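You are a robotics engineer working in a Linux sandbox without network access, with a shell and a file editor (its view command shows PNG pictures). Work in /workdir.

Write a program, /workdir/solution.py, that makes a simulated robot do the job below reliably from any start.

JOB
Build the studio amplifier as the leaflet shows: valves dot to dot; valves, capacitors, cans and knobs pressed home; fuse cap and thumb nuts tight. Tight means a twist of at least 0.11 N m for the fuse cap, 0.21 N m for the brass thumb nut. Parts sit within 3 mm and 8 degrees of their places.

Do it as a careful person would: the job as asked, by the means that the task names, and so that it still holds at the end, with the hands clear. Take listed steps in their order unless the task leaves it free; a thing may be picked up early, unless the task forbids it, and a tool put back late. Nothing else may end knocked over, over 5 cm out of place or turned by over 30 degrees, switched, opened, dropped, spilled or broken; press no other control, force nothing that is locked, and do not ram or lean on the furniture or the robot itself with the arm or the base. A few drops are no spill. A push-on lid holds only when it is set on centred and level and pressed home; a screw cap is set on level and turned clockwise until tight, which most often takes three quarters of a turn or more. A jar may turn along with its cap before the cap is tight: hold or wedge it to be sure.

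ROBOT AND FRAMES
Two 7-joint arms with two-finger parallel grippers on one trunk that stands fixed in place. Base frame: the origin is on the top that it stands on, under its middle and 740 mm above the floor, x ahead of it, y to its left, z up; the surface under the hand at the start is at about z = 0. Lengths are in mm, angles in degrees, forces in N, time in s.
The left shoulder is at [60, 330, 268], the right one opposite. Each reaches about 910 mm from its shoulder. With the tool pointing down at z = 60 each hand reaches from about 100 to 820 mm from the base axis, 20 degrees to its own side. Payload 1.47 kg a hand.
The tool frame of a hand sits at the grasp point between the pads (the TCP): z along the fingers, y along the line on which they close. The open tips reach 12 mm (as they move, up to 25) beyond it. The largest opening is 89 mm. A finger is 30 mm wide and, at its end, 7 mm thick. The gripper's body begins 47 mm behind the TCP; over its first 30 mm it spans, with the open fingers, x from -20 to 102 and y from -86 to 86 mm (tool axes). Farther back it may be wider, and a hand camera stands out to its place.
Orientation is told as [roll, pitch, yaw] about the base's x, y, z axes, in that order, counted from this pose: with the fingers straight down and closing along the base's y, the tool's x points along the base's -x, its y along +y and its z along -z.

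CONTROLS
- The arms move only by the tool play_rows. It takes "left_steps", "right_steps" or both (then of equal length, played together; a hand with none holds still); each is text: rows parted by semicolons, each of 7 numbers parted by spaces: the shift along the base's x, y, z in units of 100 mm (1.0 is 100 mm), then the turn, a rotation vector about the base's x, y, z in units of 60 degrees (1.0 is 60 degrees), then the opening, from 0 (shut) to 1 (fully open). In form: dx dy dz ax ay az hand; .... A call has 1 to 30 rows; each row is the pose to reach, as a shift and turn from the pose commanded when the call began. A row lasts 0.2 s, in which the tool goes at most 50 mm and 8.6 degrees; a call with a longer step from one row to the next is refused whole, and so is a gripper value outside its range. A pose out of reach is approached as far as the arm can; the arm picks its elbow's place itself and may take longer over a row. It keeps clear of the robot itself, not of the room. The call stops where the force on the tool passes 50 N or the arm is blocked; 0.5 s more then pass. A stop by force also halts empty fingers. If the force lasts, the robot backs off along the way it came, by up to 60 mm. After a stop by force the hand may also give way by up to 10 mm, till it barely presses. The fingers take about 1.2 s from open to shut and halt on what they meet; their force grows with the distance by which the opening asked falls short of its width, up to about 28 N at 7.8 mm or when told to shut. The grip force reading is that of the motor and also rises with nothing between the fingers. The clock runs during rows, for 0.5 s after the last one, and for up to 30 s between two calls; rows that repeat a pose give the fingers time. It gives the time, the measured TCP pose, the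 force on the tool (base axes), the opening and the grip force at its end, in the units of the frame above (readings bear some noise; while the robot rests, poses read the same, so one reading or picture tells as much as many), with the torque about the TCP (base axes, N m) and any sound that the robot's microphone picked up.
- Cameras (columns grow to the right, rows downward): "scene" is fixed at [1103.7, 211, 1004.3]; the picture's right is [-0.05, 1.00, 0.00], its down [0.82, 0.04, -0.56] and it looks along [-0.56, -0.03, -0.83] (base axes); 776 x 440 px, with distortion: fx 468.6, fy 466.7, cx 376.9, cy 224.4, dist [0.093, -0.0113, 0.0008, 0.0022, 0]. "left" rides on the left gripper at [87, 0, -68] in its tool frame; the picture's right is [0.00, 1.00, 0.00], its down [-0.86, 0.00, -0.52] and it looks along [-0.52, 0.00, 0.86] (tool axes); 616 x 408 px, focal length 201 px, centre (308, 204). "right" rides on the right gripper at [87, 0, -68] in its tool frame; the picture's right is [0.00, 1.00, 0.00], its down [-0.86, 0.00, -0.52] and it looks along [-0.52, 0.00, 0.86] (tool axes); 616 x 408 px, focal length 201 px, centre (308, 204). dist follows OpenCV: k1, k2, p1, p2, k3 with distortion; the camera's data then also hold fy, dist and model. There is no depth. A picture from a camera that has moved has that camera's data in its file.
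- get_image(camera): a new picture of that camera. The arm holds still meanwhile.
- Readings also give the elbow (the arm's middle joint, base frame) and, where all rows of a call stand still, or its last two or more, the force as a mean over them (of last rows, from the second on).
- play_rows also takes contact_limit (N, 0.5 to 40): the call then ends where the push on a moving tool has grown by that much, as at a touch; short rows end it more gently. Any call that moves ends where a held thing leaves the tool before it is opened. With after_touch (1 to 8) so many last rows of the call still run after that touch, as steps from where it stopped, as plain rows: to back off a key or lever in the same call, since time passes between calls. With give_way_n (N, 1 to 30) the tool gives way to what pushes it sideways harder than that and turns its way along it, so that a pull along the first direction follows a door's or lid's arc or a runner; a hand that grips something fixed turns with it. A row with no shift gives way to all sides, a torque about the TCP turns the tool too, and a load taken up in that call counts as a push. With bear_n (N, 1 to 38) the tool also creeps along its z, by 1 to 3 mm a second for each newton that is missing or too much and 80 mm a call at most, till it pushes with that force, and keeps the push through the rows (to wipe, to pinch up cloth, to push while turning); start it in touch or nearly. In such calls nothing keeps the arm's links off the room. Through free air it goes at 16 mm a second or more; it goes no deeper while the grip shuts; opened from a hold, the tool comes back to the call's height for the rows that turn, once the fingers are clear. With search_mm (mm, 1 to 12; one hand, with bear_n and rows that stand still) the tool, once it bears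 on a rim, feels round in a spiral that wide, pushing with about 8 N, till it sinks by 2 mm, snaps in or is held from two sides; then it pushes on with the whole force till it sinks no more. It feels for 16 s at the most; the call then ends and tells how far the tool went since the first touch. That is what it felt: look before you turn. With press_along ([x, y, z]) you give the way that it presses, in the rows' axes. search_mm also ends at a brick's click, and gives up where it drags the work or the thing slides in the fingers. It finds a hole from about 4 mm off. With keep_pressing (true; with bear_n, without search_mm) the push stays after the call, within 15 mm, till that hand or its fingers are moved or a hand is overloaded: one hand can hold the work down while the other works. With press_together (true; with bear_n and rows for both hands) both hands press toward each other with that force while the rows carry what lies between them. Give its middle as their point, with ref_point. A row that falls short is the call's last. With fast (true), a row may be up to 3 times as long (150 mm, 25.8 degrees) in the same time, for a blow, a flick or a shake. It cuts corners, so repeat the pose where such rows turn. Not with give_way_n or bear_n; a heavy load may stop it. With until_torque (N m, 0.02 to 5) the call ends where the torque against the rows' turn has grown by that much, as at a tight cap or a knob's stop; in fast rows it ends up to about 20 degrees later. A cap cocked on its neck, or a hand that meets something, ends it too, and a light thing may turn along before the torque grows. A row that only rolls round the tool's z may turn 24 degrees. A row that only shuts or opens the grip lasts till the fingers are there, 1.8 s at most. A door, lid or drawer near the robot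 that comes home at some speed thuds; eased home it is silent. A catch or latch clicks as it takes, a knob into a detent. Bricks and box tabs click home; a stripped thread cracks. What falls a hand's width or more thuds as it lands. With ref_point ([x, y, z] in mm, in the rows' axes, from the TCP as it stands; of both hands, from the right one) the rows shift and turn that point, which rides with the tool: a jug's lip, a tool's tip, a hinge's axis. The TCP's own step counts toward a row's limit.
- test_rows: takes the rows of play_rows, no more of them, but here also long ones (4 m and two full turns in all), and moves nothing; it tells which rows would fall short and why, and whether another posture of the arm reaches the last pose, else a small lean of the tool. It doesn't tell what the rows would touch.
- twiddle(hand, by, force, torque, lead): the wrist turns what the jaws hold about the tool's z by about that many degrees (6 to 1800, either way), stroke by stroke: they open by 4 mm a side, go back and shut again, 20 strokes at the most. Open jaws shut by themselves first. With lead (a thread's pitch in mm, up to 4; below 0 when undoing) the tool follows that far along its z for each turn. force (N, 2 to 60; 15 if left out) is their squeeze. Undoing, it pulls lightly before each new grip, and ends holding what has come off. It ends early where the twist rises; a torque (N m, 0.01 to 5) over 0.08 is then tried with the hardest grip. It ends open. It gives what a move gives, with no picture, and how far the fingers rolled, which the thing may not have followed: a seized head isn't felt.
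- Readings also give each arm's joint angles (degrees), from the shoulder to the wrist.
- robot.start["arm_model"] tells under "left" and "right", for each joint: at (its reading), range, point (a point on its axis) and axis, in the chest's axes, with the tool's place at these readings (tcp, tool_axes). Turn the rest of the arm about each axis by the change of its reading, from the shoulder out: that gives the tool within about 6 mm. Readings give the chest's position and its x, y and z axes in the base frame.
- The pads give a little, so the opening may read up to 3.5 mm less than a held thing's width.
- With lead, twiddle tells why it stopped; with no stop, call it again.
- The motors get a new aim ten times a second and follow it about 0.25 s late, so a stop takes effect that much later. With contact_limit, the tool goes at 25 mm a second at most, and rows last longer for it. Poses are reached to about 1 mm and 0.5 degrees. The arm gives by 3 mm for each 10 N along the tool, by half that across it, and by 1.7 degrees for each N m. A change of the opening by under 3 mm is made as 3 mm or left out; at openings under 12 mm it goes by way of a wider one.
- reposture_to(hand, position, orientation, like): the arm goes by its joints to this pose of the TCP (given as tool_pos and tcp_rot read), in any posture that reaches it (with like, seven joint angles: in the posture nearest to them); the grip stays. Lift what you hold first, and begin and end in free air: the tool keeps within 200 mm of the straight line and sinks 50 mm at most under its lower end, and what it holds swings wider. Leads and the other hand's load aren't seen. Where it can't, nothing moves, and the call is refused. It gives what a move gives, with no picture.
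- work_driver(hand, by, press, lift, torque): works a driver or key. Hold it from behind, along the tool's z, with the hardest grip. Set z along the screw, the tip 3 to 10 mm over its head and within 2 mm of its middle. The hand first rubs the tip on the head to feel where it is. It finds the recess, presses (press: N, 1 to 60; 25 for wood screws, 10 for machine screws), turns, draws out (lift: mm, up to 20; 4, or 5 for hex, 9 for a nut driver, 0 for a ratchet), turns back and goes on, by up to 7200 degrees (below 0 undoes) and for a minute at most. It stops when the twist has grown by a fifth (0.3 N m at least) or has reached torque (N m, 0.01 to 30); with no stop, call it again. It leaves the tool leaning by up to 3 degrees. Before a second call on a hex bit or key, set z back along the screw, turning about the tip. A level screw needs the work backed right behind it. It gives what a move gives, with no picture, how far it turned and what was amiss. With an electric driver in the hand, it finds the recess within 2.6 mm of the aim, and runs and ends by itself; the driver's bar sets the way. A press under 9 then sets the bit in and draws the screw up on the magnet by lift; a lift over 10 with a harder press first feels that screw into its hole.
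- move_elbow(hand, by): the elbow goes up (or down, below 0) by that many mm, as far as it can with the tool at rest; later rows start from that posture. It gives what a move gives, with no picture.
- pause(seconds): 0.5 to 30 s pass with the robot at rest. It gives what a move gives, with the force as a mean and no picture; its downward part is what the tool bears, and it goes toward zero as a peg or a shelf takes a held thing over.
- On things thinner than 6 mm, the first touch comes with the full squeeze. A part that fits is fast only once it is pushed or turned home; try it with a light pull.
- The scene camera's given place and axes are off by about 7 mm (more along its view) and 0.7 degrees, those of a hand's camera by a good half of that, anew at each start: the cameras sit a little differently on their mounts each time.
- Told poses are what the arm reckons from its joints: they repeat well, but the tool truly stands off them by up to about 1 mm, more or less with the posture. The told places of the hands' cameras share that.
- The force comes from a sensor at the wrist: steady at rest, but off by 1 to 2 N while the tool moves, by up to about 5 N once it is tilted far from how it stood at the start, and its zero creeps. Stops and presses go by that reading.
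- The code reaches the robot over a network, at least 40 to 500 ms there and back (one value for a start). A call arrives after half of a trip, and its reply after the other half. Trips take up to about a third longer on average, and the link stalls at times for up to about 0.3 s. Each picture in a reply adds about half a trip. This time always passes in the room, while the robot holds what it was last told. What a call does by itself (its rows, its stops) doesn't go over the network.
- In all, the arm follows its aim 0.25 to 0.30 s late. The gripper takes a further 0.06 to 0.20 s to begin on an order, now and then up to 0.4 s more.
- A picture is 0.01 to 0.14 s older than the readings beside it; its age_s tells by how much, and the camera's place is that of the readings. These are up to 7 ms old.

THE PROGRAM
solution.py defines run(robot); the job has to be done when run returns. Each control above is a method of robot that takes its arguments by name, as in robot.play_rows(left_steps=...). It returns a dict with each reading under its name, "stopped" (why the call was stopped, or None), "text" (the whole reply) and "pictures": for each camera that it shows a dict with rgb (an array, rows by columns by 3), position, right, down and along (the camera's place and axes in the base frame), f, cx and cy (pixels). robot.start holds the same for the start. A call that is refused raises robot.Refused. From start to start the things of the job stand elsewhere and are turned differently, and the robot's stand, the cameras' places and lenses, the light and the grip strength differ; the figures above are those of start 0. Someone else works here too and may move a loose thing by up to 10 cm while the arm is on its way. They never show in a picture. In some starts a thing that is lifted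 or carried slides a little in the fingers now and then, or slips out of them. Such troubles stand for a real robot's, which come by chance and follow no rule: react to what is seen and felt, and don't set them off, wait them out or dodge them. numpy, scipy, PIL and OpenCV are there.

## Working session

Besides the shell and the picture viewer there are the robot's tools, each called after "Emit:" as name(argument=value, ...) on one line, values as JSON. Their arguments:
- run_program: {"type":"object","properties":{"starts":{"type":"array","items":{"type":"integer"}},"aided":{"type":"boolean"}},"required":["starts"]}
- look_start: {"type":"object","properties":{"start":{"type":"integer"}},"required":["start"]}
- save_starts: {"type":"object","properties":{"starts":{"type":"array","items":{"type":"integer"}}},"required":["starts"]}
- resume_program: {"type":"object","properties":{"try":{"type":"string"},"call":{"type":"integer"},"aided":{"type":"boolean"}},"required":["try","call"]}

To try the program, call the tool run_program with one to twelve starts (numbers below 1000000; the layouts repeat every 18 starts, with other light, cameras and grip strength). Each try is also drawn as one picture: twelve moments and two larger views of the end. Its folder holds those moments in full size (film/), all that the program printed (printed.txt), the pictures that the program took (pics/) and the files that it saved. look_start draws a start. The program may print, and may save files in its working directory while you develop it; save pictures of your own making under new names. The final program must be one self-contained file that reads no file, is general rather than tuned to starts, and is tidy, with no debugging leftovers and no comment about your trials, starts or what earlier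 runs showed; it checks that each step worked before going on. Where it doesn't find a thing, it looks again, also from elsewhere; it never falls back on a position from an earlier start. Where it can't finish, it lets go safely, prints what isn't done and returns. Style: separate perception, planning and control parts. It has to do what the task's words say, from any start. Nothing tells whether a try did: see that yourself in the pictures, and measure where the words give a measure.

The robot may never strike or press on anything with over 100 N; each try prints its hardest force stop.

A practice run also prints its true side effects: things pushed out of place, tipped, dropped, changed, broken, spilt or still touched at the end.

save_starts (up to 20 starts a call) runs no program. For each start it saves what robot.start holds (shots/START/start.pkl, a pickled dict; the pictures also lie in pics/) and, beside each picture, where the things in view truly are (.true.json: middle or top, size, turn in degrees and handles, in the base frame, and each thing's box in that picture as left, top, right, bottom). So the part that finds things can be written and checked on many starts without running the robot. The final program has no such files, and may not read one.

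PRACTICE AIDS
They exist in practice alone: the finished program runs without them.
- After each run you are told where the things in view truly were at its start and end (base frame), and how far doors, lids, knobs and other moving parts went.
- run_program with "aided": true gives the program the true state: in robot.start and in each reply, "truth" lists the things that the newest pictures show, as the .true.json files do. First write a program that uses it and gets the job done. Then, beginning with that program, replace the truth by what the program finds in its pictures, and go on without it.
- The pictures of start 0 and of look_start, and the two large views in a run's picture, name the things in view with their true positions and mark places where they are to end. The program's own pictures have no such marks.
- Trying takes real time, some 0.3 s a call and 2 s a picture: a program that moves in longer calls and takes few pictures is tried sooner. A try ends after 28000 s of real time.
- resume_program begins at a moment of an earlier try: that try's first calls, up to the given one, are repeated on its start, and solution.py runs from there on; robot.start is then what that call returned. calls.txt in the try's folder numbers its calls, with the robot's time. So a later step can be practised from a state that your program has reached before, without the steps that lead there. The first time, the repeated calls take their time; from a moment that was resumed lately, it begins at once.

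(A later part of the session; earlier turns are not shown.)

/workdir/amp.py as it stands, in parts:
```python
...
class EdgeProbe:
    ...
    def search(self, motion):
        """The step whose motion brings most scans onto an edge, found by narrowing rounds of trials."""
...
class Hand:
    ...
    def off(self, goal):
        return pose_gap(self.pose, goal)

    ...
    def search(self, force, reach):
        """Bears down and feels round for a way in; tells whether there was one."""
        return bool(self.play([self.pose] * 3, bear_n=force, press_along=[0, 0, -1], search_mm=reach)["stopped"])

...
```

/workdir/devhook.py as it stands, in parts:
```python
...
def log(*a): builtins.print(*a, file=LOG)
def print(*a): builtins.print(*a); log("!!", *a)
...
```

```bash
cd /workdir; cat > st4.py <<'E'
import re,sys,glob
def nums(s): return [float(x) for x in re.findall(r'-?\d+\.?\d*',s)]
run=sys.argv[1];want=sys.argv[2]
for d in sorted(glob.glob(f'runs/{run}_start*')):
    step=None;cur=None;last={}
    for l in open(d+'/log.txt'):
        if l.startswith('STEP'): step=l[5:].split('(')[0].strip()
        if l.startswith('LOAD'): m=re.search(r'e\[(.*?)\] yaw(\S+) tilt(\S+)',l);last['L']=(nums(m[1]),float(m[2]),m[3]) if m else None
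        if l.startswith('LINEUP'): m=re.search(r'e\[(.*?)\] yaw(\S+)',l);last['C']=nums(m[1]) if m else None
        if step and re.search(want,step) and l.startswith('  #'):
            if 'conta=3' in l and 'foot' in l and last.get('L') and last.get('C'):
                if cur: print(cur)
                e=last['L'][0];c=last['C'];cur=f"{d[-2:]} {step[:4]} off({c[0]-e[0]:.1f},{c[1]-e[1]:.1f}) yaw{(last['L'][1]+90)%180-90:.1f} t{last['L'][2]} :{nums(l.split('foot')[1])[0]:.1f}"
            elif cur and 'bear_' in l and 'bear_=2 ' not in l and 'foot' in l:
                T=nums(re.search(r'T\[(.*?)\]',l)[1]);f=re.search(r'bear_=(\d+)',l)[1]
                cur+=f" {'S' if 'searc' in l else ''}{f}:{nums(l.split('foot')[1])[0]:.1f}"+(f"[{T[2]:+.2f}]" if abs(T[2])>.045 else '')+('*' if 'snap' in l else '')
    if cur: print(cur)
E
python st4.py 010 capac | head -34;  python st4.py 010 'driver|rect|output' | cut -c1-170 | grep -v '^6[345]'
```

```text
54 capa off(-0.7,-0.7) yaw2.6 t0.1/1 :49.2 8:48.6[+0.11] 13:48.5[+0.15] 18:48.4[+0.17] S10:41.5[+0.09]
54 capa off(-0.3,-0.3) yaw-2.0 t0.1/0 :48.8 8:44.9[-0.12] 13:43.1[-0.14] 18:38.1[-0.15]*
55 capa off(-0.2,-1.2) yaw0.6 t0.1/1 :48.8 8:45.1[+0.07] 13:43.2[+0.09] 18:38.9[+0.16]*
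55 capa off(0.3,-1.0) yaw1.0 t0.3/0 :47.8 8:44.3[+0.10] 13:42.8[+0.12] 18:39.0[+0.16]*
56 capa off(-1.1,-0.7) yaw-0.1 t0.2/1 :47.2 8:44.0[+0.05] 13:42.7[+0.10] 18:40.1[+0.09] 23:37.5[+0.09]*
56 capa off(-1.0,-1.2) yaw-3.0 t0.2/1 :49.1 8:48.7[-0.07] 13:48.4[-0.14] 18:48.3[-0.21] S10:43.7[-0.27]
56 capa off(-0.5,0.0) yaw2.1 t0.4/1 :48.6 8:46.6[+0.07] 13:44.3[+0.16] 18:42.0[+0.22] 23:37.5[+0.24]*
57 capa off(-0.2,-1.0) yaw2.1 t0.2/0 :49.2 8:48.7[+0.08] 13:48.2[+0.12] 18:48.1[+0.18] S10:45.7[+0.08]
57 capa off(-0.9,-0.8) yaw-3.2 t2.2/2 :48.6 8:48.6[-0.10] 13:48.1[-0.19] 18:48.1[-0.20] S10:46.8[-0.12]
57 capa off(-0.3,-0.6) yaw2.8 t0.5/0 :48.8 8:48.7[+0.12] 13:48.6[+0.18] 18:48.6[+0.21] S10:48.1[+0.12]
57 capa off(-0.9,-0.9) yaw0.9 t0.2/0 :48.9 8:48.7[-0.13] 13:48.7[-0.18] 18:48.7[-0.20] S10:48.5[-0.16]
57 capa off(-0.6,-0.5) yaw3.5 t0.2/0 :49.0 8:49.0[+0.07] 13:49.0[+0.11] 18:49.0[+0.15] S10:48.1[+0.09]
57 capa off(-1.3,-1.2) yaw0.1 t0.1/1 :48.6 8:44.6 13:43.1 18:38.0*
57 capa off(-0.3,-0.8) yaw7.0 t0.4/0 :49.1 8:48.9[+0.13] 13:48.6[+0.14] 18:48.4[+0.22] S10:43.5[+0.09] 8:43.3[+0.13] 13:43.0[+0.19] 18:41.3[+0.18] 23:36.8[+0.18]*
58 capa off(-0.7,-2.0) yaw2.0 t0.2/1 :48.8 8:46.7[+0.07] 13:43.4[+0.16] 18:41.6[+0.20] 23:38.1[+0.20]*
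58 capa off(-0.4,-0.7) yaw2.1 t0.1/1 :47.9 8:44.5[+0.16] 13:43.3[+0.20] 18:42.0[+0.27] 23:37.6[+0.20]*
59 capa off(0.0,-0.7) yaw2.1 t0.3/1 :48.7 8:44.9[+0.14] 13:44.8[+0.23] 18:44.2[+0.26] 23:38.1[+0.27]*
59 capa off(0.3,-0.3) yaw1.5 t0.3/0 :48.2 8:45.0[+0.11] 13:43.9[+0.14] 18:38.8[+0.14]*
60 capa off(0.3,-0.4) yaw1.9 t0.2/0 :48.9 8:48.4[+0.08] 13:48.3[+0.10] 18:42.7[+0.21] 23:37.6[+0.25]*
60 capa off(0.1,-0.4) yaw1.7 t0.2/1 :49.1 8:44.7[+0.08] 13:42.9[+0.12] 18:38.5[+0.17]*
61 capa off(-0.7,-0.7) yaw1.0 t0.2/1 :49.1 8:46.7[+0.09] 13:43.8[+0.15] 18:39.1[+0.21]*
61 capa off(0.0,-1.0) yaw2.2 t0.4/0 :48.8 8:48.5[+0.09] 13:46.3[+0.16] 18:44.5[+0.29] 23:42.0[+0.30] 28:37.3[+0.18]*
62 capa off(-0.8,-1.7) yaw-0.7 t0.1/0 :46.8 8:44.2 13:42.8 18:41.5 23:37.6*
62 capa off(-0.9,-0.2) yaw1.7 t0.2/0 :49.4 8:48.6[+0.07] 13:47.5[+0.19] 18:42.9[+0.20] 23:37.8[+0.26]*
54 driv off(0.6,0.3) yaw-0.1 t0.1/1 :48.0 8:45.9 13:41.9[+0.05] 18:41.0[+0.05] 23:36.6*
54 driv off(0.9,-0.4) yaw-0.6 t0.2/1 :48.3 8:43.8 13:41.6 18:40.8 23:36.4*
54 rect off(-0.5,-0.4) yaw0.2 t0.2/0 :48.8 8:46.6 13:42.7 18:41.5 23:37.2*
54 outp off(0.3,0.5) yaw-0.7 t1.3/1 :53.2 8:50.0 13:50.0 18:49.9 S10:41.6 8:41.5 13:41.1 18:40.5 23:38.5 28:38.5[-0.16] 33:38.7[-0.17] 37:38.9[+0.08]
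54 outp off(0.6,-0.2) yaw0.4 t1.1/1 :47.8 8:46.1 13:42.0[+0.08] 18:41.1[+0.17] 23:36.4[+0.18]*
55 driv off(0.3,-0.1) yaw1.3 t0.1/0 :48.2 8:47.8[+0.09] 13:43.0[+0.28] 18:41.8[+0.29] 23:40.2[+0.30] 28:36.3[+0.25]*
55 driv off(-0.2,-0.7) yaw-0.9 t0.4/1 :48.0 8:46.4[-0.07] 13:42.7[-0.15] 18:40.8[-0.21] 23:40.6[-0.34] 28:35.8[-0.26]*
55 rect off(-0.5,0.4) yaw2.4 t0.5/0 :48.3 8:48.3[+0.17] 13:48.2[+0.19] 18:48.0[+0.23] S10:42.9 8:42.8 13:42.6 18:42.4 23:41.7 28:41.3 33:36.1*
55 outp off(-0.6,-0.6) yaw1.0 t0.7/1 :48.3 8:47.7[+0.09] 13:47.4[+0.16] 18:42.8[+0.30] 23:42.7[+0.39] 28:42.3[+0.43] 33:35.5[+0.43]*
55 outp off(-0.1,-0.5) yaw2.2 t0.4/0 :48.5 8:48.4[+0.12] 13:46.9[+0.13] 18:45.6[+0.20] 23:41.9[+0.36] 28:41.8[+0.48] 33:34.8[+0.43]*
56 driv off(0.5,-0.6) yaw0.6 t0.3/1 :46.9 8:45.3[+0.07] 13:41.0[+0.07] 18:39.7 23:35.4*
56 driv off(-0.3,0.0) yaw-0.2 t0.1/0 :47.7 8:45.8 13:41.6 18:40.8 23:36.1*
56 rect off(-0.7,0.2) yaw-0.2 t0.5/1 :48.2 8:45.8 13:41.7 18:40.9 23:40.1[-0.20] 28:39.9 33:39.6[-0.34] 37:39.6
56 rect off(0.8,0.2) yaw0.2 t0.3/1 :47.3 8:45.0 13:40.8 18:39.7 23:35.3*
56 outp off(-1.6,-2.6) yaw2.2 t1.1/1 :47.4 8:47.7 13:47.7 18:47.6 S10:46.8
56 outp off(-1.8,-3.4) yaw-1.5 t0.8/2 :47.0 8:47.0 13:47.0 18:46.9 S10:44.5[-0.07]
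56 outp off(-1.2,-2.5) yaw3.2 t2.0/3 :46.2 8:46.2[+0.08] 13:46.0[+0.12] 18:46.0[+0.23] S10:45.4[+0.13]
56 outp off(-0.1,-3.5) yaw2.8 t0.3/2 :46.7 8:46.6 13:46.6 18:46.6 S10:41.2
56 outp off(-0.4,0.9) yaw0.6 t0.4/3 :50.1 8:50.3 13:50.3 18:50.2 S10:43.2[+0.07] 8:43.1[+0.07] 13:43.0[+0.10] 18:42.4[+0.11] 23:42.3[+0.09] 28:42.0[+0.19] 33:41.7[+0.07] 
56 outp off(-0.8,-2.2) yaw0.2 t3.8/1 :48.1 8:45.8 13:42.8[+0.06] 18:42.4[+0.05] 23:41.6[+0.17] 28:40.5[+0.07] 33:35.8[+0.12]*
56 outp off(-0.5,-0.4) yaw3.2 t0.3/0 :49.6 8:49.6[+0.11] 13:49.5[+0.24] 18:49.3[+0.20] S10:45.6[+0.68]
56 outp off(-1.1,-1.8) yaw1.0 t3.4/7 :50.5 8:50.5 13:50.5 18:50.6 S10:42.5 8:42.4 13:42.4 18:41.7 23:40.7 28:36.2*
57 driv off(0.3,-0.7) yaw0.5 t0.1/0 :48.5 8:44.5 13:41.7[+0.05] 18:40.9 23:36.7*
57 driv off(-0.2,-0.8) yaw1.1 t0.1/1 :48.5 8:48.3[+0.14] 13:47.6[+0.16] 18:46.9[+0.40] S10:41.9
57 rect off(-0.7,-0.8) yaw0.8 t1.1/0 :46.8 8:46.7[+0.19] 13:46.7[+0.16] 18:46.6[+0.24] S10:40.3 8:40.3 13:39.8 18:39.7[+0.14] 23:39.7[-0.14] 28:39.6[+0.24] 33:39.6[-0.08]
57 rect off(-1.1,-1.3) yaw-0.7 t5.6/2 :50.7 8:50.7 13:50.7 18:50.7 S10:41.4[+0.40]
57 outp off(0.1,-0.4) yaw0.6 t0.5/0 :48.0 8:47.3[+0.10] 13:42.4[+0.22] 18:42.4[+0.33] 23:41.2[+0.31] 28:40.2[+0.40] 33:34.9[+0.42]*
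57 outp off(0.3,-0.6) yaw-0.8 t1.0/1 :49.4 8:47.7[-0.08] 13:43.9[-0.15] 18:42.1[-0.22] 23:41.4[-0.30] 28:36.8[-0.21]*
58 driv off(-0.1,-0.9) yaw0.3 t0.1/1 :46.8 8:45.1[+0.09] 13:40.8[+0.17] 18:39.5[+0.26] 23:35.2[+0.27]*
58 driv off(-0.6,-0.5) yaw-0.5 t0.1/0 :48.4 8:46.1 13:42.5[-0.10] 18:41.3[-0.17] 23:36.6[-0.24]*
59 driv off(-0.8,0.0) yaw1.4 t0.1/0 :48.3 8:46.5[+0.08] 13:42.2[+0.14] 18:40.9[+0.21] 23:36.5[+0.24]*
59 driv off(-0.7,-0.6) yaw1.2 t0.3/0 :48.6 8:47.7[+0.11] 13:43.1[+0.22] 18:41.6[+0.24] 23:36.8[+0.25]*
59 rect off(-0.2,0.0) yaw-0.7 t0.3/1 :48.4 8:46.4[-0.07] 13:43.2[-0.22] 18:41.6[-0.26] 23:37.0[-0.29]*
59 outp off(-0.5,-1.1) yaw0.0 t0.3/0 :48.1 8:45.7[+0.05] 13:41.9[+0.06] 18:40.7[+0.07] 23:36.7[+0.11]*
59 outp off(-0.2,-0.4) yaw0.6 t0.7/1 :48.4 8:45.9[+0.06] 13:42.0[+0.10] 18:40.8[+0.18] 23:36.3[+0.08]*
60 driv off(0.1,-0.8) yaw-0.2 t0.1/1 :47.3 8:45.2 13:41.9 18:40.6 23:36.1*
60 driv off(-0.1,-0.4) yaw-0.3 t0.3/1 :48.3 8:45.4 13:42.3[-0.16] 18:40.8[-0.11] 23:36.3[-0.13]*
60 rect off(-0.2,0.3) yaw38.0 t0.2/0 :50.8 8:50.8 13:50.7 18:50.8 S10:50.8
60 rect off(0.4,0.1) yaw39.0 t0.2/1 :50.1 8:50.1 13:50.1 18:50.0 S10:50.2
60 rect off(-0.9,-0.1) yaw39.0 t0.2/0 :50.7 8:50.7 13:50.7 18:50.7 S10:50.7
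60 rect off(-0.8,-0.2) yaw39.7 t0.4/1 :50.2 8:50.2 13:50.1 18:50.1[+0.06] S10:50.1
60 rect off(-0.5,-0.2) yaw40.0 t0.5/0 :57.6 8:57.5 13:57.6 18:57.6 S10:56.8 8:56.9 13:56.9 18:56.8 23:56.9 28:56.8 33:56.9 37:56.9
60 rect off(0.9,-0.6) yaw39.1 t0.1/0 :50.4 8:50.4 13:50.4 18:50.3 S10:50.2
60 rect off(1.6,0.5) yaw40.0 t0.1/1 :49.9 8:49.8 13:49.8 18:49.7 S10:49.5
60 rect off(0.0,0.2) yaw40.9 t0.5/1 :52.3 8:51.6 13:50.5 18:50.4[+0.06] S10:50.5
60 rect off(0.3,0.0) yaw40.9 t0.3/1 :50.7 8:50.6 13:50.6 18:50.6 S10:50.8
60 rect off(1.5,-0.6) yaw40.8 t0.1/1 :50.4 8:50.2 13:50.2 18:50.1 S10:50.1
60 rect off(1.6,-0.4) yaw40.8 t0.8/2 :49.6 8:49.6 13:49.6 18:49.4 S10:49.7
60 rect off(1.2,-0.5) yaw40.9 t5.0/5 :50.2 8:50.2 13:50.2 18:50.2 S10:49.8
60 rect off(0.8,-0.1) yaw40.9 t2.7/4 :52.3 8:50.4 13:49.3[+0.12] 18:49.2 S10:49.4
60 rect off(0.9,0.0) yaw42.0 t0.0/0 :50.0 8:50.2 13:50.2 18:50.2 S10:50.2
60 rect off(1.3,-0.4) yaw41.5 t0.5/0 :50.1 8:50.1 13:50.1 18:50.1 S10:50.2
60 rect off(1.7,-0.6) yaw42.0 t0.1/1 :49.7 8:49.7 13:49.7 18:49.7 S10:49.5
60 rect off(0.0,0.2) yaw41.1 t0.6/2 :47.7 8:47.0[+0.06] 13:47.0 18:46.9 S10:46.5
60 rect off(1.0,0.0) yaw41.1 t0.4/0 :50.7 8:50.6 13:50.6 18:50.7 S10:50.8
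60 rect off(1.2,0.4) yaw40.8 t0.9/2 :50.4 8:50.2 13:50.2 18:50.2 S10:50.1
60 rect off(-0.2,-0.3) yaw40.9 t0.5/0 :51.3 8:50.4[+0.09] 13:50.5[+0.07] 18:50.3 S10:50.3
60 rect off(0.4,-0.5) yaw40.7 t0.3/0 :50.4 8:50.4 13:50.4 18:50.1 S10:50.2
60 rect off(1.0,0.3) yaw40.8 t0.4/0 :58.5 8:58.5[-0.05] 13:58.5 18:58.4 S10:56.9 8:56.9 13:56.9 18:56.8 23:56.8[-0.21] 28:56.8[-0.22] 33:56.9 37:56.9
61 driv off(0.3,-0.5) yaw1.1 t0.3/1 :48.1 8:48.0[+0.14] 13:47.7[+0.14] 18:42.8[+0.41] 23:42.7[+0.41] 28:40.5[+0.39] 33:35.9[+0.19]*
61 driv off(-0.5,-0.4) yaw0.1 t0.3/1 :47.8 8:46.1[+0.06] 13:42.5[+0.11] 18:40.7[+0.08] 23:36.2[+0.07]*
61 rect off(0.0,0.0) yaw0.8 t0.4/0 :48.8 8:48.4[+0.10] 13:47.9[+0.13] 18:43.5[+0.27] 23:41.4[+0.33] 28:36.5[+0.33]*
61 outp off(-0.8,-0.5) yaw-0.2 t0.5/0 :47.5 8:46.6 13:42.6[+0.06] 18:41.5[+0.06] 23:36.9[+0.06]*
61 outp off(-1.0,-0.2) yaw0.0 t0.3/0 :48.5 8:47.0 13:43.0 18:41.6 23:37.0[+0.05]*
62 driv off(-0.3,-0.1) yaw2.3 t0.0/1 :48.6 8:48.5[+0.17] 13:48.4[+0.16] 18:48.2[+0.21] S10:48.6[+0.10]
62 driv off(-0.6,-0.3) yaw0.2 t0.4/1 :48.2 8:48.2[-0.08] 13:48.1[-0.22] 18:48.0[-0.24] S10:41.9 8:41.9 13:41.8 18:41.4 23:41.0 28:36.3*
62 driv off(0.1,-0.3) yaw-0.6 t0.3/1 :47.5 8:45.3 13:41.4 18:40.1 23:35.9*
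62 rect off(1.5,0.2) yaw5.6 t0.8/0 :50.9 8:50.1[+0.08] 13:50.0[+0.14] 18:50.0[+0.23] S10:49.7[+0.12]
62 rect off(1.1,-0.1) yaw5.6 t0.2/1 :49.3 8:49.3[+0.11] 13:49.0[+0.15] 18:48.5[+0.27] S10:44.0[+0.42]
62 rect off(1.4,-0.3) yaw4.6 t2.6/2 :51.2 8:51.2 13:51.2 18:51.2 S10:49.4[+0.07]
62 rect off(0.5,-1.1) yaw5.6 t0.9/1 :49.5 8:48.5[-0.11] 13:48.5[-0.25] 18:48.7[-0.26] S10:43.2 8:43.1 13:42.7 18:42.2[+0.15] 23:41.1[+0.09] 28:37.2[+0.15]*
62 outp off(-1.9,-0.1) yaw-1.1 t1.0/1 :48.4 8:46.3 13:43.3[-0.16] 18:41.4[-0.09] 23:36.8[-0.17]*
62 outp off(-1.1,-1.2) yaw3.5 t0.9/1 :48.9 8:48.9[+0.10] 13:48.8[+0.18] 18:48.8[+0.25] S10:47.7[+0.12]
62 outp off(0.1,0.0) yaw1.8 t1.6/1 :48.2 8:48.2[-0.10] 13:47.7[-0.16] 18:42.8[-0.33] 23:42.6[-0.38] 28:40.8[-0.41] 33:35.2[-0.22]*
```

```bash
cd /workdir; sed -n '/STEP rectifier/,$p' runs/010_start58/log.txt | grep -v "^  pic" | sed -e 's/  */ /g; s/F\[.*\] w/w/' | cut -c1-260 | head -42; grep -n "rectifier" runs/010_start60/log.txt | grep -v pic | head -8 | cut -c1-150; grep -n "rectifier" runs/010_start62/log.txt | grep -v pic | head -7 | cut -c1-150
```

```text
STEP rectifier valve (-62, 0) cpu46
GRASP rectifier valve right spin10 pitch70 cost15.7 open50 (36, -108)
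 #451 t818 l play15 fast p[530.2 289.9 419.2] h-191.5 l0.5 w51.6 q[-7 2 12 84 0 95 -7]
 #452 t820 l play8 fast p[488.9 585.7 419.4] h-47.9 l0.2 w51.6 q[-22 8 -10 76 2 97 100]
 #453 t821 l play2 fast p[470.5 620.4 419.5] h-29.9 l0.2 w51.6 q[-24 9 -14 74 2 97 113]
 #454 t828 r play30 fast p[ 82.1 99.6 247. ] h-222.3 l22.3 w49.6 q[ 59 11 36 101 -12 92 138]
 #455 t829 r play4 fast p[ 82.2 99. 165.1] h-222.3 l22.3 w49.6 q[ 59 15 35 110 -15 80 141] ['right hand out of reach, approached as far as the arm can: row 2 (row 2: the arm would meet the other arm; short by 4.0 mm and 0.0 degrees)']
 #456 t831 r play7 fast p[ 82.2 99.2 399.3] h-222.2 l22.1 w49.6 q[ 63 14 36 72 -14 118 136]
 #457 t832 r repo1 p[ 81.6 99.5 400.3] h-222.2 l22.0 w49.6 q[ 90 12 2 72 -8 116 130]
 #458 t835 r play10 fast p[ 81.9 99. 161.9] h-222.8 l22.4 w49.6 q[ 87 13 4 110 -9 78 136] ['right hand out of reach, approached as far as the arm can: row 8 (row 8: the arm would meet the other arm; short by 23.0 mm and 0.0 degrees)']
!! Setback: the arm falls short.
RECOVER
 #459 t836 r play5 p[ 92.6 109.8 245.8] h-222.8 l22.2 w49.6
STOCK () []
STEP rectifier valve (-62, 0) cpu50
GRASP rectifier valve right spin10 pitch70 cost45.7 open50 (36, -108)
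 #460 t842 r play4 fast p[ 90.7 109. 232.1] h-222.8 l22.4 w49.6 q[ 86 11 5 101 -9 89 134] ['right hand out of reach, approached as far as the arm can: row 2 (row 2: the arm would meet the other arm; short by 34.0 mm and 0.0 degrees)', 'stopped in row 2: the ar
!! Setback: the hand was stopped on its way.
RECOVER
STOCK () []
STEP rectifier valve (-62, 0) cpu55
GRASP rectifier valve right spin10 pitch70 cost75.7 open50 (36, -108)
 #461 t847 r play4 fast p[ 88.1 107.5 202.9] h-222.8 l22.0 w49.6 q[ 86 12 6 105 -9 84 135] ['right hand out of reach, approached as far as the arm can: row 1 (row 1: the arm would meet the other arm; short by 6.0 mm and 0.0 degrees)']
 #462 t849 r play6 fast p[ 88.1 107.3 400. ] h-222.7 l21.9 w49.6 q[ 85 14 8 70 -10 117 131]
 #463 t850 r repo1 p[ 81.7 99.3 400.3] h-222.3 l21.8 w49.6 q[ 90 12 2 73 -8 116 130]
 #464 t852 r play8 fast p[ 81.8 99.2 171.3] h-222.3 l22.4 w49.6 q[ 88 12 4 110 -9 79 136] ['right hand out of reach, approached as far as the arm can: row 6 (row 6: the arm would meet the other arm; short by 33.0 mm and 0.0 degrees)']
!! Setback: the arm falls short.
RECOVER
 #465 t852 r play5 p[ 82. 99.2 173. ] h-222.3 l22.3 w49.6 ['right hand out of reach, approached as far as the arm can: row 1 (row 1: the arm would meet the other arm; short by 16.0 mm and 0.0 degrees)']
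STOCK () []
STEP rectifier valve (-62, 0) cpu59
GRASP rectifier valve right spin10 pitch70 cost105.7 open50 (36, -108)
 #466 t858 r play3 fast p[ 82. 99.3 172.9] h-222.3 l22.3 w49.6 q[ 88 12 4 110 -9 79 136] ['right hand out of reach, approached as far as the arm can: row 1 (row 1: the arm would meet the other arm; short by 37.0 mm and 0.0 degrees)']
 #467 t860 r play7 fast p[ 81.8 99.2 400. ] h-222.3 l22.2 w49.6 q[ 87 12 6 72 -9 117 131]
 #468 t861 r repo1 p[ 81.9 99.3 399.6] h-222.3 l22.3 w49.6 q[ 87 12 6 72 -9 117 131]
 #469 t863 r play8 fast p[ 81.8 99.3 169.1] h-222.3 l22.1 w49.6 q[ 90 12 2 110 -8 79 135] ['right hand out of reach, approached as far as the arm can: row 6 (row 6: the arm would meet the other arm; short by 30.0 mm and 0.0 degrees)']
!! Setback: the arm falls short.
RECOVER
 #470 t863 r play5 p[ 81.8 100.4 171.5] h-222.3 l22.1 w49.6 ['right hand out of reach, approached as far as the arm can: row 1 (row 1: the arm would meet the other arm; short by 15.0 mm and 0.0 degrees)']
STOCK () []
STEP rectifier valve (-62, 0) cpu64
GRASP rectifier valve right spin10 pitch70 cost135.7 open50 (36, -108)
60:FOUND rectifier valve 0.51 [167.5 139.9  53.9] 
494:STEP rectifier valve (-62, 0) cpu35
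510:EXAMINE rectifier valve True 0.55 e[-1.4 -0.7 -0.1] yaw-141.7 tilt0.0/0 mark None
511:GRASP rectifier valve right spin-210 pitch0 cost5.4 open50 socket
514:CONFIRM rectifier valve True 0.53 e[-0.6 -0.1 -0.1] yaw-141.7 tilt0.0/0 mark None
523:LOAD rectifier valve True 0.43 slid0 e[-0.5 -0.4  0.8] yaw-141.4 tilt0.2/0 mark None in tool [ 0.1  0.6 81.6] [  0.   -0.1 -57. ]
527:LOAD rectifier valve True 0.41 slid0 e[-0.8 -1.1  0.8] yaw-142.0 tilt0.2/0 mark None in tool [ 0.   0.7 81.8] [ -0.1  -0.2 -57. ]
538:LOAD rectifier valve True 0.37 slid0 e[-0.9 -0.7 -0.4] yaw-141.0 tilt2.5/3 mark None in tool [-2.7  0.4 82.5] [  1.9   0.  -57. ]
59:FOUND rectifier valve 0.39 [120.6  26.4  54.3] 
550:STEP rectifier valve (-62, 0) cpu38
562:EXAMINE rectifier valve True 0.43 e[0.4 0.3 0.3] yaw-1.2 tilt0.0/0 mark -179.9
563:GRASP rectifier valve right spin-20 pitch0 cost7.5 open50 socket
566:CONFIRM rectifier valve True 0.43 e[0.7 0.5 0.3] yaw-1.2 tilt0.0/0 mark None
576:LOAD rectifier valve True 0.49 slid0 e[-1.3 -0.1  1.1] yaw5.1 tilt0.2/0 mark None in tool [-1.7  0.6 82.6] [  0.2  -0.  -57. ]
580:LOAD rectifier valve True 0.46 slid0 e[-1.6 -0.9  1.1] yaw5.6 tilt0.8/0 mark None in tool [-1.5  0.2 82.1] [  0.9  -0.2 -57. ]
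```

View /workdir/runs/010_start58/film/11_882s.png

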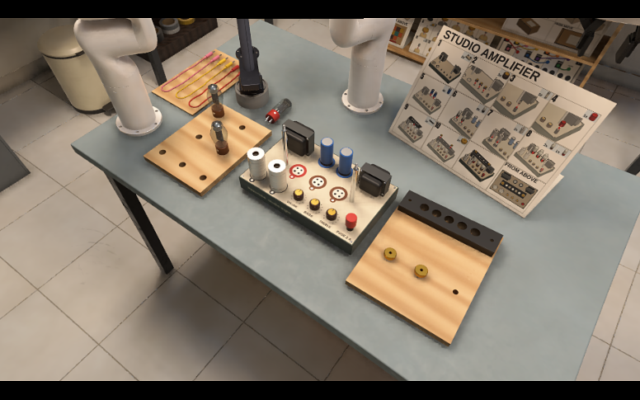

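```bash
cd /workdir; grep -h "would meet\|out of reach" runs/0{08,09,10}_*/log.txt | sed -e 's/  */ /g; s/F\[.*\] w/w/; s/hand out of reach, approached as far as the arm can//' | grep -o "^.*" | cut -c1-230 | awk '{k=$5 $6 $7; if(!(k in s)){s[k]=1; print}}' | head -50
```

```text
 #50 t89 c5 r play16 {'fast': True} p[136.7 135.1 170. ] h-23.9 l14.6 w88.8 q[ 80 8 7 117 -17 61 -60] ['right : row 13 (row 13: the arm would meet the other arm; short by 7.0 mm and 2.0 degrees)']
 #51 t91 c5 r play7 {'fast': True} p[137. 134.8 170. ] h-24.0 l14.6 w60.0 q[ 80 8 7 118 -17 61 -60] ['right : row 1 (row 1: the arm would meet the other arm; short by 5.0 mm and 17.0 degrees)']
 #70 t131 c6 r play18 {'fast': True} p[ 321.5 -465.5 399.5] h60.0 l0.0 w88.7 q[ 114 -91 -18 106 -52 157 -175] ["right : row 15 (row 15: the arm would meet the robot's body; short by 17.0 mm and 0.0 degrees)"]
 #56 t90 c5 r play6 {'fast': True} p[112.1 98.8 247.7] h-51.4 l18.6 w60.0 q[ 51 5 40 108 -14 84 -34] ['right : row 3 (row 3: the arm would meet the other arm; short by 39.0 mm and 0.0 degrees)']
 #76 t124 c6 r play5 {'fast': True} p[ 325.6 -472.9 400.2] h57.2 l0.1 w88.7 q[ 113 -91 -19 105 -54 157 -175] ["right : row 2 (row 2: the arm would meet the robot's body; short by 8.0 mm and 3.0 degrees)"]
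 #52 t80 c5 r play13 {'fast': True} p[165.2 110. 170.4] h-83.5 l0.1 w88.8 q[ 51 1 25 126 0 53 -20] ['right : row 9 (row 9: the arm would meet the other arm; short by 8.0 mm and 2.0 degrees)']
 #56 t85 c5 r play11 {'fast': True} p[147.7 136.2 165.2] h-173.3 l0.2 w88.8 q[ 55 6 25 122 -3 54 75] ['right : row 1 (row 1: the arm would meet the other arm; short by 5.0 mm and 0.0 degrees)']
 #62 t124 r play11 fast p[ 50. 113.1 329.7] h-47.5 l34.9 w88.8 q[ 90 19 16 78 -22 115 -30] ['right : row 7 (row 7: the arm would meet the other arm; short by 32.0 mm and 0.0 degrees)']
 #66 t129 r play8 fast p[ 56.4 103.9 331. ] h-66.8 l35.3 w88.8 q[ 95 22 3 72 -12 120 -18] ['right : row 2 (row 2: the arm would meet the other arm; short by 9.0 mm and 15.0 degrees)']
 #67 t129 r play10 fast p[ 56.7 103.9 331.1] h-66.8 l35.3 w88.8 q[ 95 22 3 72 -12 120 -18] ['right : row 1 (row 1: the arm would meet the other arm; short by 10.0 mm and 17.0 degrees)']
 #68 t130 r play3 fast p[ 56.5 103.9 334. ] h-66.8 l35.3 w88.8 q[ 95 22 3 71 -12 120 -18] ['right : row 1 (row 1: the arm would meet the other arm; short by 32.0 mm and 0.0 degrees)']
 #66 t132 r play15 conta=6 p[ 174.8 -131.3 87.3] h41.8 l0.1 w46.7 ["right : row 15 (row 15: the arm would meet the robot's body; short by 4.0 mm and 0.0 degrees)"]
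 #77 t144 l play9 fast p[ 166.9 -153.8 345.9] h36.5 l0.4 w46.8 q[ 66 3 11 94 0 83 -66] ['left : row 4 (row 4: the arm would meet the other arm; short by 30.0 mm and 0.0 degrees)']
 #80 t147 l play9 fast p[ 167.2 -153.8 345.3] h36.5 l0.0 w46.8 q[ 66 4 12 94 -1 83 -65] ['left : row 4 (row 4: the arm would meet the other arm; short by 30.0 mm and 0.0 degrees)']
 #88 t156 l play7 fast p[ 166.5 -154.2 347.5] h36.5 l0.0 w46.8 q[ 74 4 4 93 0 83 -66] ['left : row 2 (row 2: the arm would meet the other arm; short by 31.0 mm and 0.0 degrees)']
 #89 t157 l play6 fast p[ 166.3 -154. 346.5] h36.5 l0.1 w46.8 q[ 74 3 4 94 0 83 -66] ['left : row 1 (row 1: the arm would meet the other arm; short by 39.0 mm and 0.0 degrees)']
 #96 t164 l play7 fast p[ 166.7 -154.2 347.3] h36.5 l0.0 w46.8 q[ 72 4 6 93 0 83 -66] ['left : row 2 (row 2: the arm would meet the other arm; short by 32.0 mm and 0.0 degrees)']
 #60 t119 r play11 fast p[123.8 79.9 230. ] h-51.9 l24.8 w88.8 q[ 71 5 20 110 -17 85 -33] ['right : row 10 (row 10: the arm would meet the other arm; short by 0.0 mm and 7.0 degrees)']
 #66 t130 r play11 fast p[124.8 81.4 229.5] h-88.9 l14.2 w49.9 q[ 61 1 21 113 -2 80 -8] ['right : row 8 (row 8: the arm would meet the other arm; short by 0.0 mm and 14.0 degrees)']
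 #67 t130 r play6 fast p[125.1 81.3 229.6] h-88.5 l13.8 w49.9 q[ 61 1 21 114 -2 79 -9] ['right : row 1 (row 1: the arm would meet the other arm; short by 0.0 mm and 17.0 degrees)']
 #68 t131 r play5 fast p[124.9 81.2 229.5] h-88.5 l13.8 w49.9 q[ 61 1 21 114 -2 79 -9] ['right : row 1 (row 1: the arm would meet the other arm; short by 43.0 mm and 0.0 degrees)']
 #73 t171 r play14 fast p[112. 93. 230.5] h-109.4 l28.7 w42.8 q[56 16 25 97 3 95 10] ['right : row 5 (row 5: the arm would meet the other arm; short by 2.0 mm and 3.0 degrees)']
 #74 t173 r play5 fast p[111.7 92.9 231.4] h-109.5 l28.7 w42.8 q[56 16 25 97 3 96 11] ['right : row 1 (row 1: the arm would meet the other arm; short by 41.0 mm and 0.0 degrees)']
 #67 t137 r play5 fast p[195.5 74.1 205. ] h-47.1 l35.0 w88.8 q[ 72 11 15 109 -27 87 -38] ['right : row 4 (row 4: the arm would meet the other arm; short by 9.0 mm and 0.0 degrees)']
 #70 t142 r play8 fast p[195.1 73.8 204.2] h-47.2 l35.1 w88.8 q[ 83 11 2 110 -26 86 -39] ['right : row 7 (row 7: the arm would meet the other arm; short by 9.0 mm and 0.0 degrees)']
 #120 t291 r play3 bear_=8,searc=3 p[ 319.7 -140.9 101.9] h-112.3 l38.5 w35.2 foot16.0 ['right : row 3 (row 3: joint 4 at its end (1 is at the shoulder); short by 0.0 mm and 0.0 degrees)', 'the right tool went since the first touc
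 #151 t390 r play3 bear_=8,searc=3 p[ 318.4 -141.3 100.6] h-113.9 l38.7 w35.2 foot15.6 ['right : row 3 (row 3: joint 4 at its end (1 is at the shoulder); short by 0.0 mm and 0.0 degrees)', 'the right tool went since the first touc
 #62 t152 r play11 fast p[ 88.8 77.7 230.4] h-71.9 l24.9 w88.8 q[ 67 9 25 106 -10 91 -14] ['right : row 6 (row 6: the arm would meet the other arm; short by 0.0 mm and 10.0 degrees)']
 #381 t973 r play3 bear_=28.0,searc=4 p[455.7 220.6 208.2] h-117.1 l6.1 w45.6 foot121.4 ['right : row 3 (row 3: the arm is stretched; short by 0.0 mm and 0.0 degrees)', 'the right tool went since the first touch: [-1.8, 8.1, -6.3]
 #397 t1030 r play3 bear_=28.0,searc=4 p[469.3 223.6 205. ] h-120.0 l2.4 w44.7 foot118.2 ['right : row 3 (row 3: the arm is stretched; short by 0.0 mm and 0.0 degrees)', 'the right tool went since the first touch: [1.5, 6.1, -5.2]
 #400 t1034 r play6 p[468.8 227.1 217.2] h-120.2 l1.7 w44.3 foot126.9 ['right : row 2 (row 2: the arm is stretched; short by 12.0 mm and 0.0 degrees)']
 #503 t860 r play5 p[443.4 189.5 251.3] h-165.8 l7.8 w0.0 ['right : row 5 (row 5: the arm is stretched; short by 9.0 mm and 0.0 degrees)']
 #433 t766 r play11 fast p[150.5 131.5 331.4] h-0.6 l25.0 w88.9 q[ -6 14 106 105 -38 86 -74] ['right : row 7 (row 7: the arm would meet the other arm; short by 33.0 mm and 0.0 degrees)']
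 #436 t772 r play9 fast p[151.6 131.5 329.4] h-0.5 l25.1 w88.9 q[ 86 -3 5 107 -25 78 -83] ['right : row 4 (row 4: the arm would meet the other arm; short by 11.0 mm and 0.0 degrees)']
 #455 t829 r play4 fast p[ 82.2 99. 165.1] h-222.3 l22.3 w49.6 q[ 59 15 35 110 -15 80 141] ['right : row 2 (row 2: the arm would meet the other arm; short by 4.0 mm and 0.0 degrees)']
 #458 t835 r play10 fast p[ 81.9 99. 161.9] h-222.8 l22.4 w49.6 q[ 87 13 4 110 -9 78 136] ['right : row 8 (row 8: the arm would meet the other arm; short by 23.0 mm and 0.0 degrees)']
 #460 t842 r play4 fast p[ 90.7 109. 232.1] h-222.8 l22.4 w49.6 q[ 86 11 5 101 -9 89 134] ['right : row 2 (row 2: the arm would meet the other arm; short by 34.0 mm and 0.0 degrees)', 'stopped in row 2: the arm was blocked (arm ne
 #461 t847 r play4 fast p[ 88.1 107.5 202.9] h-222.8 l22.0 w49.6 q[ 86 12 6 105 -9 84 135] ['right : row 1 (row 1: the arm would meet the other arm; short by 6.0 mm and 0.0 degrees)']
 #464 t852 r play8 fast p[ 81.8 99.2 171.3] h-222.3 l22.4 w49.6 q[ 88 12 4 110 -9 79 136] ['right : row 6 (row 6: the arm would meet the other arm; short by 33.0 mm and 0.0 degrees)']
 #465 t852 r play5 p[ 82. 99.2 173. ] h-222.3 l22.3 w49.6 ['right : row 1 (row 1: the arm would meet the other arm; short by 16.0 mm and 0.0 degrees)']
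 #466 t858 r play3 fast p[ 82. 99.3 172.9] h-222.3 l22.3 w49.6 q[ 88 12 4 110 -9 79 136] ['right : row 1 (row 1: the arm would meet the other arm; short by 37.0 mm and 0.0 degrees)']
 #470 t863 r play5 p[ 81.8 100.4 171.5] h-222.3 l22.1 w49.6 ['right : row 1 (row 1: the arm would meet the other arm; short by 15.0 mm and 0.0 degrees)']
 #471 t869 r play3 fast p[ 81.7 100.4 171.5] h-222.3 l22.1 w49.6 q[ 90 12 2 110 -8 79 135] ['right : row 1 (row 1: the arm would meet the other arm; short by 36.0 mm and 0.0 degrees)']
 #474 t874 r play8 fast p[ 82.1 99.4 168.8] h-222.3 l22.1 w49.6 q[ 90 12 2 110 -8 79 135] ['right : row 6 (row 6: the arm would meet the other arm; short by 30.0 mm and 0.0 degrees)']
 #382 t831 r play11 fast p[164.5 140.4 337.6] h-1.6 l25.1 w88.9 q[ 30 -2 58 104 -24 79 -85] ['right : row 7 (row 7: the arm would meet the other arm; short by 39.0 mm and 0.0 degrees)']
 #385 t837 r play11 fast p[163.2 139.4 334.9] h-2.1 l25.2 w88.9 q[ 31 -2 57 104 -24 78 -84] ['right : row 6 (row 6: the arm would meet the other arm; short by 15.0 mm and 0.0 degrees)']
 #303 t570 l play15 fast p[ 218.1 -217.8 230.3] h-230.1 l16.6 w88.8 q[ 53 38 30 66 -10 95 30] ['left : row 11 (row 11: the arm would meet the other arm; short by 3.0 mm and 17.0 degrees)']
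 #304 t571 l play6 fast p[ 218.2 -217.8 230.3] h-230.1 l16.6 w88.8 q[ 53 38 30 66 -10 95 30] ['left : row 1 (row 1: the arm would meet the other arm; short by 42.0 mm and 0.0 degrees)']
 #306 t574 l play3 fast p[ 218.6 -218.3 228.8] h-230.5 l16.2 w43.3 q[ 52 38 30 67 -10 94 30] ['left : row 1 (row 1: the arm would meet the other arm; short by 38.0 mm and 10.0 degrees)']
 #307 t575 l play6 fast p[ 216.3 -210.7 244.5] h-230.5 l16.2 w42.8 q[52 36 31 68 -9 95 30] ['left : row 1 (row 1: the arm would meet the other arm; short by 24.0 mm and 0.0 degrees)']
```

```bash
cd /workdir; cat > st5.py <<'E'
import re,sys,glob,numpy as np
def nums(s): return np.array([float(x) for x in re.findall(r'-?\d+\.?\d*',s)])
for d in sorted(sum((glob.glob(f'runs/{r}_start*') for r in sys.argv[1:]),[])):
    out=[];n=0;first=None;prev=None;touched=False
    for l in open(d+'/log.txt'):
        if l.startswith('GRASP'): prev=None;touched=False;n+=1
        if 'bear_' in l or 'conta=3' in l: touched=True
        if l.startswith('LOAD') and not touched:
            m=re.search(r'LOAD (.*?) (True|False) (\S+) (?:slid(\d) )?e\[(.*?)\] yaw(\S+) tilt(\S+)/(\S+)',l)
            if m and (m[4]=='1' or float(m[8])>=3 or np.abs(nums(m[5])).max()>2.5): out.append(f"{m[1][:5]}:s{m[4]} e{np.abs(nums(m[5])).max():.1f} t{m[7]}/{m[8]} {nums(l.split('in tool')[1])[:3].round().astype(int)}")
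        if 'slipped' in l or 'left the tool' in l: out.append('OUT')
    print(d[5:],n,*out,sep=' | ')
E
python st5.py 009 010 | cut -c1-420 | grep -v "start6[345]"
```

```text
009_start36 | 14
009_start37 | 10
009_start38 | 13
009_start39 | 5
009_start40 | 5 | OUT | OUT
009_start45 | 10
009_start46 | 5
009_start47 | 7
009_start48 | 9
009_start49 | 1
009_start50 | 8 | outpu:sNone e18.6 t9.7/6 [-5 -1 88] | outpu:sNone e1.6 t4.2/7 [10  0 82] | outpu:sNone e1.4 t0.5/3 [ 9  0 82] | OUT | OUT
009_start52 | 17 | OUT | OUT | OUT
010_start54 | 22
010_start55 | 23
010_start56 | 26 | capac:s1 e1.0 t0.8/2 [ 3  1 81] | outpu:s1 e3.3 t1.1/1 [-2  0 86] | outpu:s0 e2.2 t0.5/3 [-1  0 84] | outpu:s0 e2.0 t0.4/3 [ 0  0 84] | outpu:s1 e1.2 t3.8/1 [ 1 -2 83] | valve:s1 e1.5 t0.3/0 [-1  0 36] | valve:s1 e0.8 t0.0/0 [ 0  0 38] | valve:s1 e0.8 t0.1/0 [ 0  0 36] | OUT | OUT
010_start57 | 20 | capac:s0 e1.0 t2.2/3 [ 4  0 77] | recti:s1 e1.5 t5.6/2 [ 1  0 79]
010_start58 | 23
010_start59 | 21 | fuse:s1 e5.7 t11.7/1 [ 9 -1 46]
010_start60 | 17 | knob:s0 e2.8 t0.6/0 [-1  0 29]
010_start61 | 19
010_start62 | 21 | capac:s1 e0.4 t0.3/0 [-1  0 80]
```

```bash
cd /workdir; grep -n -B14 "slipped" runs/010_start56/log.txt | grep -v "  pic" | sed -e 's/  */ /g' | cut -c1-230; grep -n -B3 "slipped" runs/009_start{40,50,52}/log.txt | grep -v "  pic" | sed -e 's/  */ /g; s/runs.009_//' | cut -c1-250 | grep -v "^--"; sed -n '886,930p' runs/010_start56/log.txt | grep -v "  pic" | sed -e 's/  */ /g' | cut -c1-150 | head -12
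```

```text
1194- #930 t1590 l play5 fast p[444.5 25.6 292.7] h-149.8 l0.2 F[-0.3 -0.2 -2.8] T[0.03, -0.04, 0.0] w56.1 foot265.7 q[ 57 2 -19 104 1 74 68]
1196- #932 t1592 l play5 fast p[444.5 33.6 256.5] h-80.6 l0.2 F[-0.5 -0.1 -2.7] T[0.02, -0.06, 0.0] w56.1 foot229.5 q[ 56 2 -19 110 1 68 136]
1198- #934 t1595 l play8 fast p[442. 154.5 255.9] h-223.9 l0.1 F[-0.6 0. -3.1] T[0.01, -0.09, -0.01] w56.1 foot228.9 q[ 55 -12 -28 123 -6 67 -14]
1199- #935 t1597 l play7 fast p[419.4 234. 256. ] h28.9 l0.1 F[-0.3 -0.3 -2.7] T[0.05, -0.04, -0.01] w56.1 foot229.0 q[ 66 -29 -44 131 -20 71 -118]
1201- #937 t1599 l play5 fast p[419.5 234.2 400.7] h28.9 l0.1 F[-0.4 0. -3.3] T[0.0, -0.06, -0.01] w56.1 foot373.7 q[ 69 -27 -39 107 -16 94 -120]
1202- #938 t1600 l repo1 p[507.7 199.7 399.7] h-261.5 l0.1 F[-0.4 0.1 -2.6] T[-0.01, -0.06, 0.01] w56.1 foot372.7 q[ 23 -1 -7 90 0 91 -65]
1203- #939 t1602 l play4 fast p[507.1 199.5 292.6] h-261.6 l0.1 F[-0.1 0.2 -2.8] T[-0.02, -0.02, 0.01] w56.1 foot265.6 q[ 23 -3 -6 109 0 73 -65]
1205- #941 t1604 l play5 fast p[476.2 244.5 238.3] h-191.6 l0.1 F[-0.4 -0.1 -1.1] T[0.03, -0.06, 0.0] w42.0 foot211.3 q[ 17 -9 -5 125 -1 64 1] ['heard: thud', 'stopped in row 5: the held thing left the tool']
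1206- #942 t1604 l play1 p[476.3 244.6 238.5] h-191.6 l0.1 F[-0.4 0. -1.4] T[0.01, -0.06, 0.0] w0.0 foot211.5
1207:!! Setback: the valve guard slipped out of the fingers.
start40/log.txt-446-RECOVER
start40/log.txt-447- #380 t597 l play9 p[544.8 184.3 234.5] h-53.9 l0.6 F[ 0.5 -0.6 0.5] T[0.08, 0.08, 0.01] w0.0 foot201.6 ['heard: thud', 'stopped in row 9: the held thing left the tool']
start40/log.txt-448- #381 t598 l play1 p[544.9 184.4 234.6] h-53.9 l0.6 F[ 0.8 -0.2 -0.3] T[0.03, 0.11, 0.0] w0.0 foot201.7
start40/log.txt:449:!! Setback: the fuse cap slipped out of the fingers.
start50/log.txt-899- #748 t1967 r play8 conta=3 p[ 306. -116.7 109.4] h-214.3 l62.0 F[-0.6 0.5 0.5] T[-0.05, -0.01, -0.03] w39.3 foot21.6 ['stopped in row 4: CONTACT']
start50/log.txt-900- #749 t1978 r play3 bear_=8,searc=3 p[ 302.6 -118.8 108.2] h-213.9 l62.6 F[-0.1 0.7 0. ] T[-0.05, 0.0, -0.08] w0.0 foot20.7 ['the right tool went since the first touch: [-3.2, -2.5, -1.1]', 'stopped in row 3: the held thing left t
start50/log.txt-901- #750 t1980 r play1 p[ 302.5 -118.9 108. ] h-214.0 l62.5 F[-0.2 0.5 -0.1] T[-0.04, -0.02, -0.04] w0.0 foot20.5
start50/log.txt:902:!! Setback: the output valve slipped out of the fingers.
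start52/log.txt-306- #229 t478 l play6 p[731.5 321.1 134.7] h-217.7 l0.2 F[ 0.3 0.3 -0.2] T[-0.03, 0.05, 0.0] w27.9 foot105.0
start52/log.txt-307- #230 t480 l play14 fast p[702.1 302.6 293. ] h-217.7 l0.3 F[0.2 0.1 0.1] T[-0.02, 0.03, 0.0] w0.0 foot263.3 q[ 7 39 -8 52 5 90 -37] ['heard: thud', 'stopped in row 6: the held thing left the tool']
start52/log.txt-308- #231 t481 l play1 p[702.1 302.6 292.9] h-217.7 l0.2 F[ 0.3 -0.1 0.1] T[0.01, 0.04, 0.01] w0.0 foot263.2
start52/log.txt:309:!! Setback: the thumb nut slipped out of the fingers.
start52/log.txt-1594- #1422 t2953 l play1 p[350.9 196.4 201.8] h-57.1 l0.4 F[ 0.5 -0.2 0.3] T[0.04, 0.05, 0.08] w36.8
start52/log.txt-1595- #1423 t2955 l play1 p[350.6 196.1 203. ] h-57.1 l0.4 F[-0.7 -1.1 1.4] T[0.05, 0.09, 0.08] w27.9
start52/log.txt-1596- #1424 t2960 l play19 bear_=4,until=0.32 p[351.1 196.2 206.6] h-209.2 l0.5 F[-3.4 -3. 3.9] T[-0.08, 0.21, 0.09] w14.5 foot176.9
start52/log.txt:1597:!! Setback: the thumb nut slipped out of the fingers.
 #674 t1247 l play5 fast p[392.9 136.3 400.4] h47.3 l0.1 F[-0.4 -0.3 -2.4] T[0.04, -0.06, 0.0] w56.1 foot373.7 q[ -15 -21 35 105 12 92 -114]
 #675 t1249 l repo1 p[415.3 -0.7 400.2] h-0.3 l0.2 F[-0.2 -0.3 -2. ] T[0.05, -0.02, 0.0] w56.1 foot373.5 q[ 26 4 17 84 -1 92 -137]
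 #676 t1250 l play5 fast p[415.1 1.1 255.8] h-0.2 l0.2 F[ 0.2 -0.5 -2.2] T[0.08, 0.04, 0.0] w56.1 foot229.1 q[ 26 2 17 110 -1 68 -137]
 #678 t1252 l play5 fast p[482.7 -48.3 292.7] h69.4 l0.1 F[-0.1 -0.3 -2.2] T[0.05, -0.01, 0.0] w56.1 foot266.0 q[ 31 18 14 83 -4 79 -66]
 #680 t1254 l play5 fast p[470.1 -16.8 237.7] h-220.0 l0.1 F[ 0. -0.4 -2.4] T[0.06, 0.01, 0.0] w56.1 foot211.0 q[ 34 13 6 100 -1 68 1]
 #682 t1256 l play5 fast p[444.4 25.7 292.8] h-150.2 l0.2 F[ 0.2 -0.4 -2.4] T[0.06, 0.02, 0.0] w56.1 foot266.1 q[ 36 2 2 104 0 74 68]
 #684 t1258 l play5 fast p[443.8 34.1 255.6] h-80.5 l0.2 F[ 0.2 -0.2 -2.6] T[0.04, 0.04, 0.01] w56.1 foot228.9 q[ 36 2 2 110 0 68 137]
 #686 t1260 l play8 fast p[441.9 154. 256. ] h-223.4 l0.3 F[ 0.1 -0.7 -2.3] T[0.08, 0.02, 0.0] w56.1 foot229.3 q[ 38 -10 -12 123 -3 67 -16]
 #687 t1262 l play7 fast p[419.1 233.2 256.2] h29.1 l0.3 F[ 0. -0.4 -2.4] T[0.06, 0.01, 0.0] w56.1 foot229.5 q[ 45 -23 -26 132 -10 68 -127]
 #689 t1264 l play5 fast p[508.5 199.3 293.2] h-262.2 l0.1 F[ 0.3 -0.4 -2.2] T[0.06, 0.04, 0.0] w56.1 foot266.5 q[ 38 -2 -21 109 -1 74 -65]
 #691 t1266 l play5 fast p[474.9 244.9 237.4] h-191.6 l0.1 F[-0.2 -0.4 -2.8] T[0.06, -0.02, 0.01] w56.1 foot210.7 q[ 31 -10 -18 125 -4 64 3]
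 #693 t1268 l play5 fast p[427.5 293.2 292.4] h-121.5 l0.2 F[ 0.1 -0.4 -2.3] T[0.05, 0.02, 0.0] w56.1 foot265.7 q[ 23 -22 -14 128 -6 74 69]
```

```bash
cd /workdir; for s in 54 55 56 57 58 59 60 61 62; do echo -n "$s: "; sed -n '/STEP knob/,/STEP fuse/p' runs/010_start$s/log.txt | grep -E "^(CONFIRM|LOAD|POINTER|STEP|EXAMINE)" | sed -E 's/^STEP.*/\n   /; s/^(CONFIRM|LOAD|EXAMINE) knob \S+ .*yaw(\S+) tilt.* mark (\S+).*/\1 \2/; s/^POINTER (\S+) .*yaw(\S+) .*/P read \1 true \2/; s/CONFIRM/C/; s/LOAD/L/; s/EXAMINE/E/' | tr '\n' ' ' | sed 's/     */ | /g'; echo; done; grep -A7 "^POINTER -\?[4-9]\." runs/010_start5[4-9]/log.txt runs/010_start6[0-2]/log.txt | grep -v pic | sed -e 's/  */ /g; s/runs.010_start//; s/.log.txt//' | cut -c1-160 | head -30
```

```text
54:  | C -5.9 C -6.6 E -6.6 E -0.7 | C -7.8 C -6.3 L 3.4 L 1.0 L -1.2 P read -0.6 true 0.9 | C 1.6 L 2.5 L 0.8 P read 1.8 true 1.0 | C 4.6 L -2.2 L -2.0 L -2.8 P read 3.3 true -6.0 | 
55:  | C -2.0 C -5.4 L 1.8 L 2.6 L -0.7 P read -0.5 true 0.8 | C 3.1 C -4.7 C -5.0 E -7.0 E 1.2 | C 3.2 C 1.9 L 3.6 L 2.1 P read -0.7 true 2.0 | C 1.8 L 2.0 L 1.6 P read -0.7 true 2.0 | 
56:  | C 0.3 C -3.9 L 4.7 L 1.2 L 1.5 P read -0.2 true 1.9 | C 0.2 C -4.7 L 2.4 L 1.3 P read -1.8 true 2.8 | C -0.2 C 0.6 L -0.2 L -0.6 P read 0.4 true 0.8 | 
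57:  | C -5.3 L 2.2 L 0.9 P read -1.6 true 3.6 | C -3.9 L 3.0 L 1.6 P read -0.4 true 1.5 | C -0.4 L 1.7 L 1.2 P read -0.2 true 0.8 | 
58:  | C 3.9 C -1.5 L -1.6 L -1.1 P read 0.2 true -0.5 | C 4.2 C -6.0 C -8.0 L -0.6 L -1.6 P read -1.3 true 0.4 | C -0.8 C 2.2 L 0.1 L 0.6 P read -0.0 true -0.6 | 
59:  | C 2.2 L -1.5 L 0.7 P read 1.5 true -0.1 | C 0.7 L 0.0 L -1.0 P read 0.0 true -1.0 | C 0.7 L 0.6 L 1.0 P read -0.9 true 0.9 | 
60:  | C -1.7 L -0.8 L -0.6 P read -2.4 true 0.6 | C -4.8 L 1.8 L 0.3 P read -1.0 true 2.6 | C 1.3 L 1.3 L 0.5 P read -0.5 true 0.6 | 
61:  | C -1.3 L 3.7 L 2.6 P read -0.0 true 3.6 | C -1.9 L 3.3 L 2.1 P read -0.3 true 3.6 | C 2.7 L -0.8 L -1.5 P read 2.1 true -1.4 | 
62:  | C -0.8 C -0.6 L 0.5 L -1.0 P read -0.2 true -0.9 | C -2.5 C -3.8 L 4.4 L 4.7 L 3.7 P read -2.5 true 5.1 | C -1.2 C 0.0 E -4.0 E -0.4 | C -0.6 L 0.9 L 1.0 P read -0.5 true 1.1 | 
```

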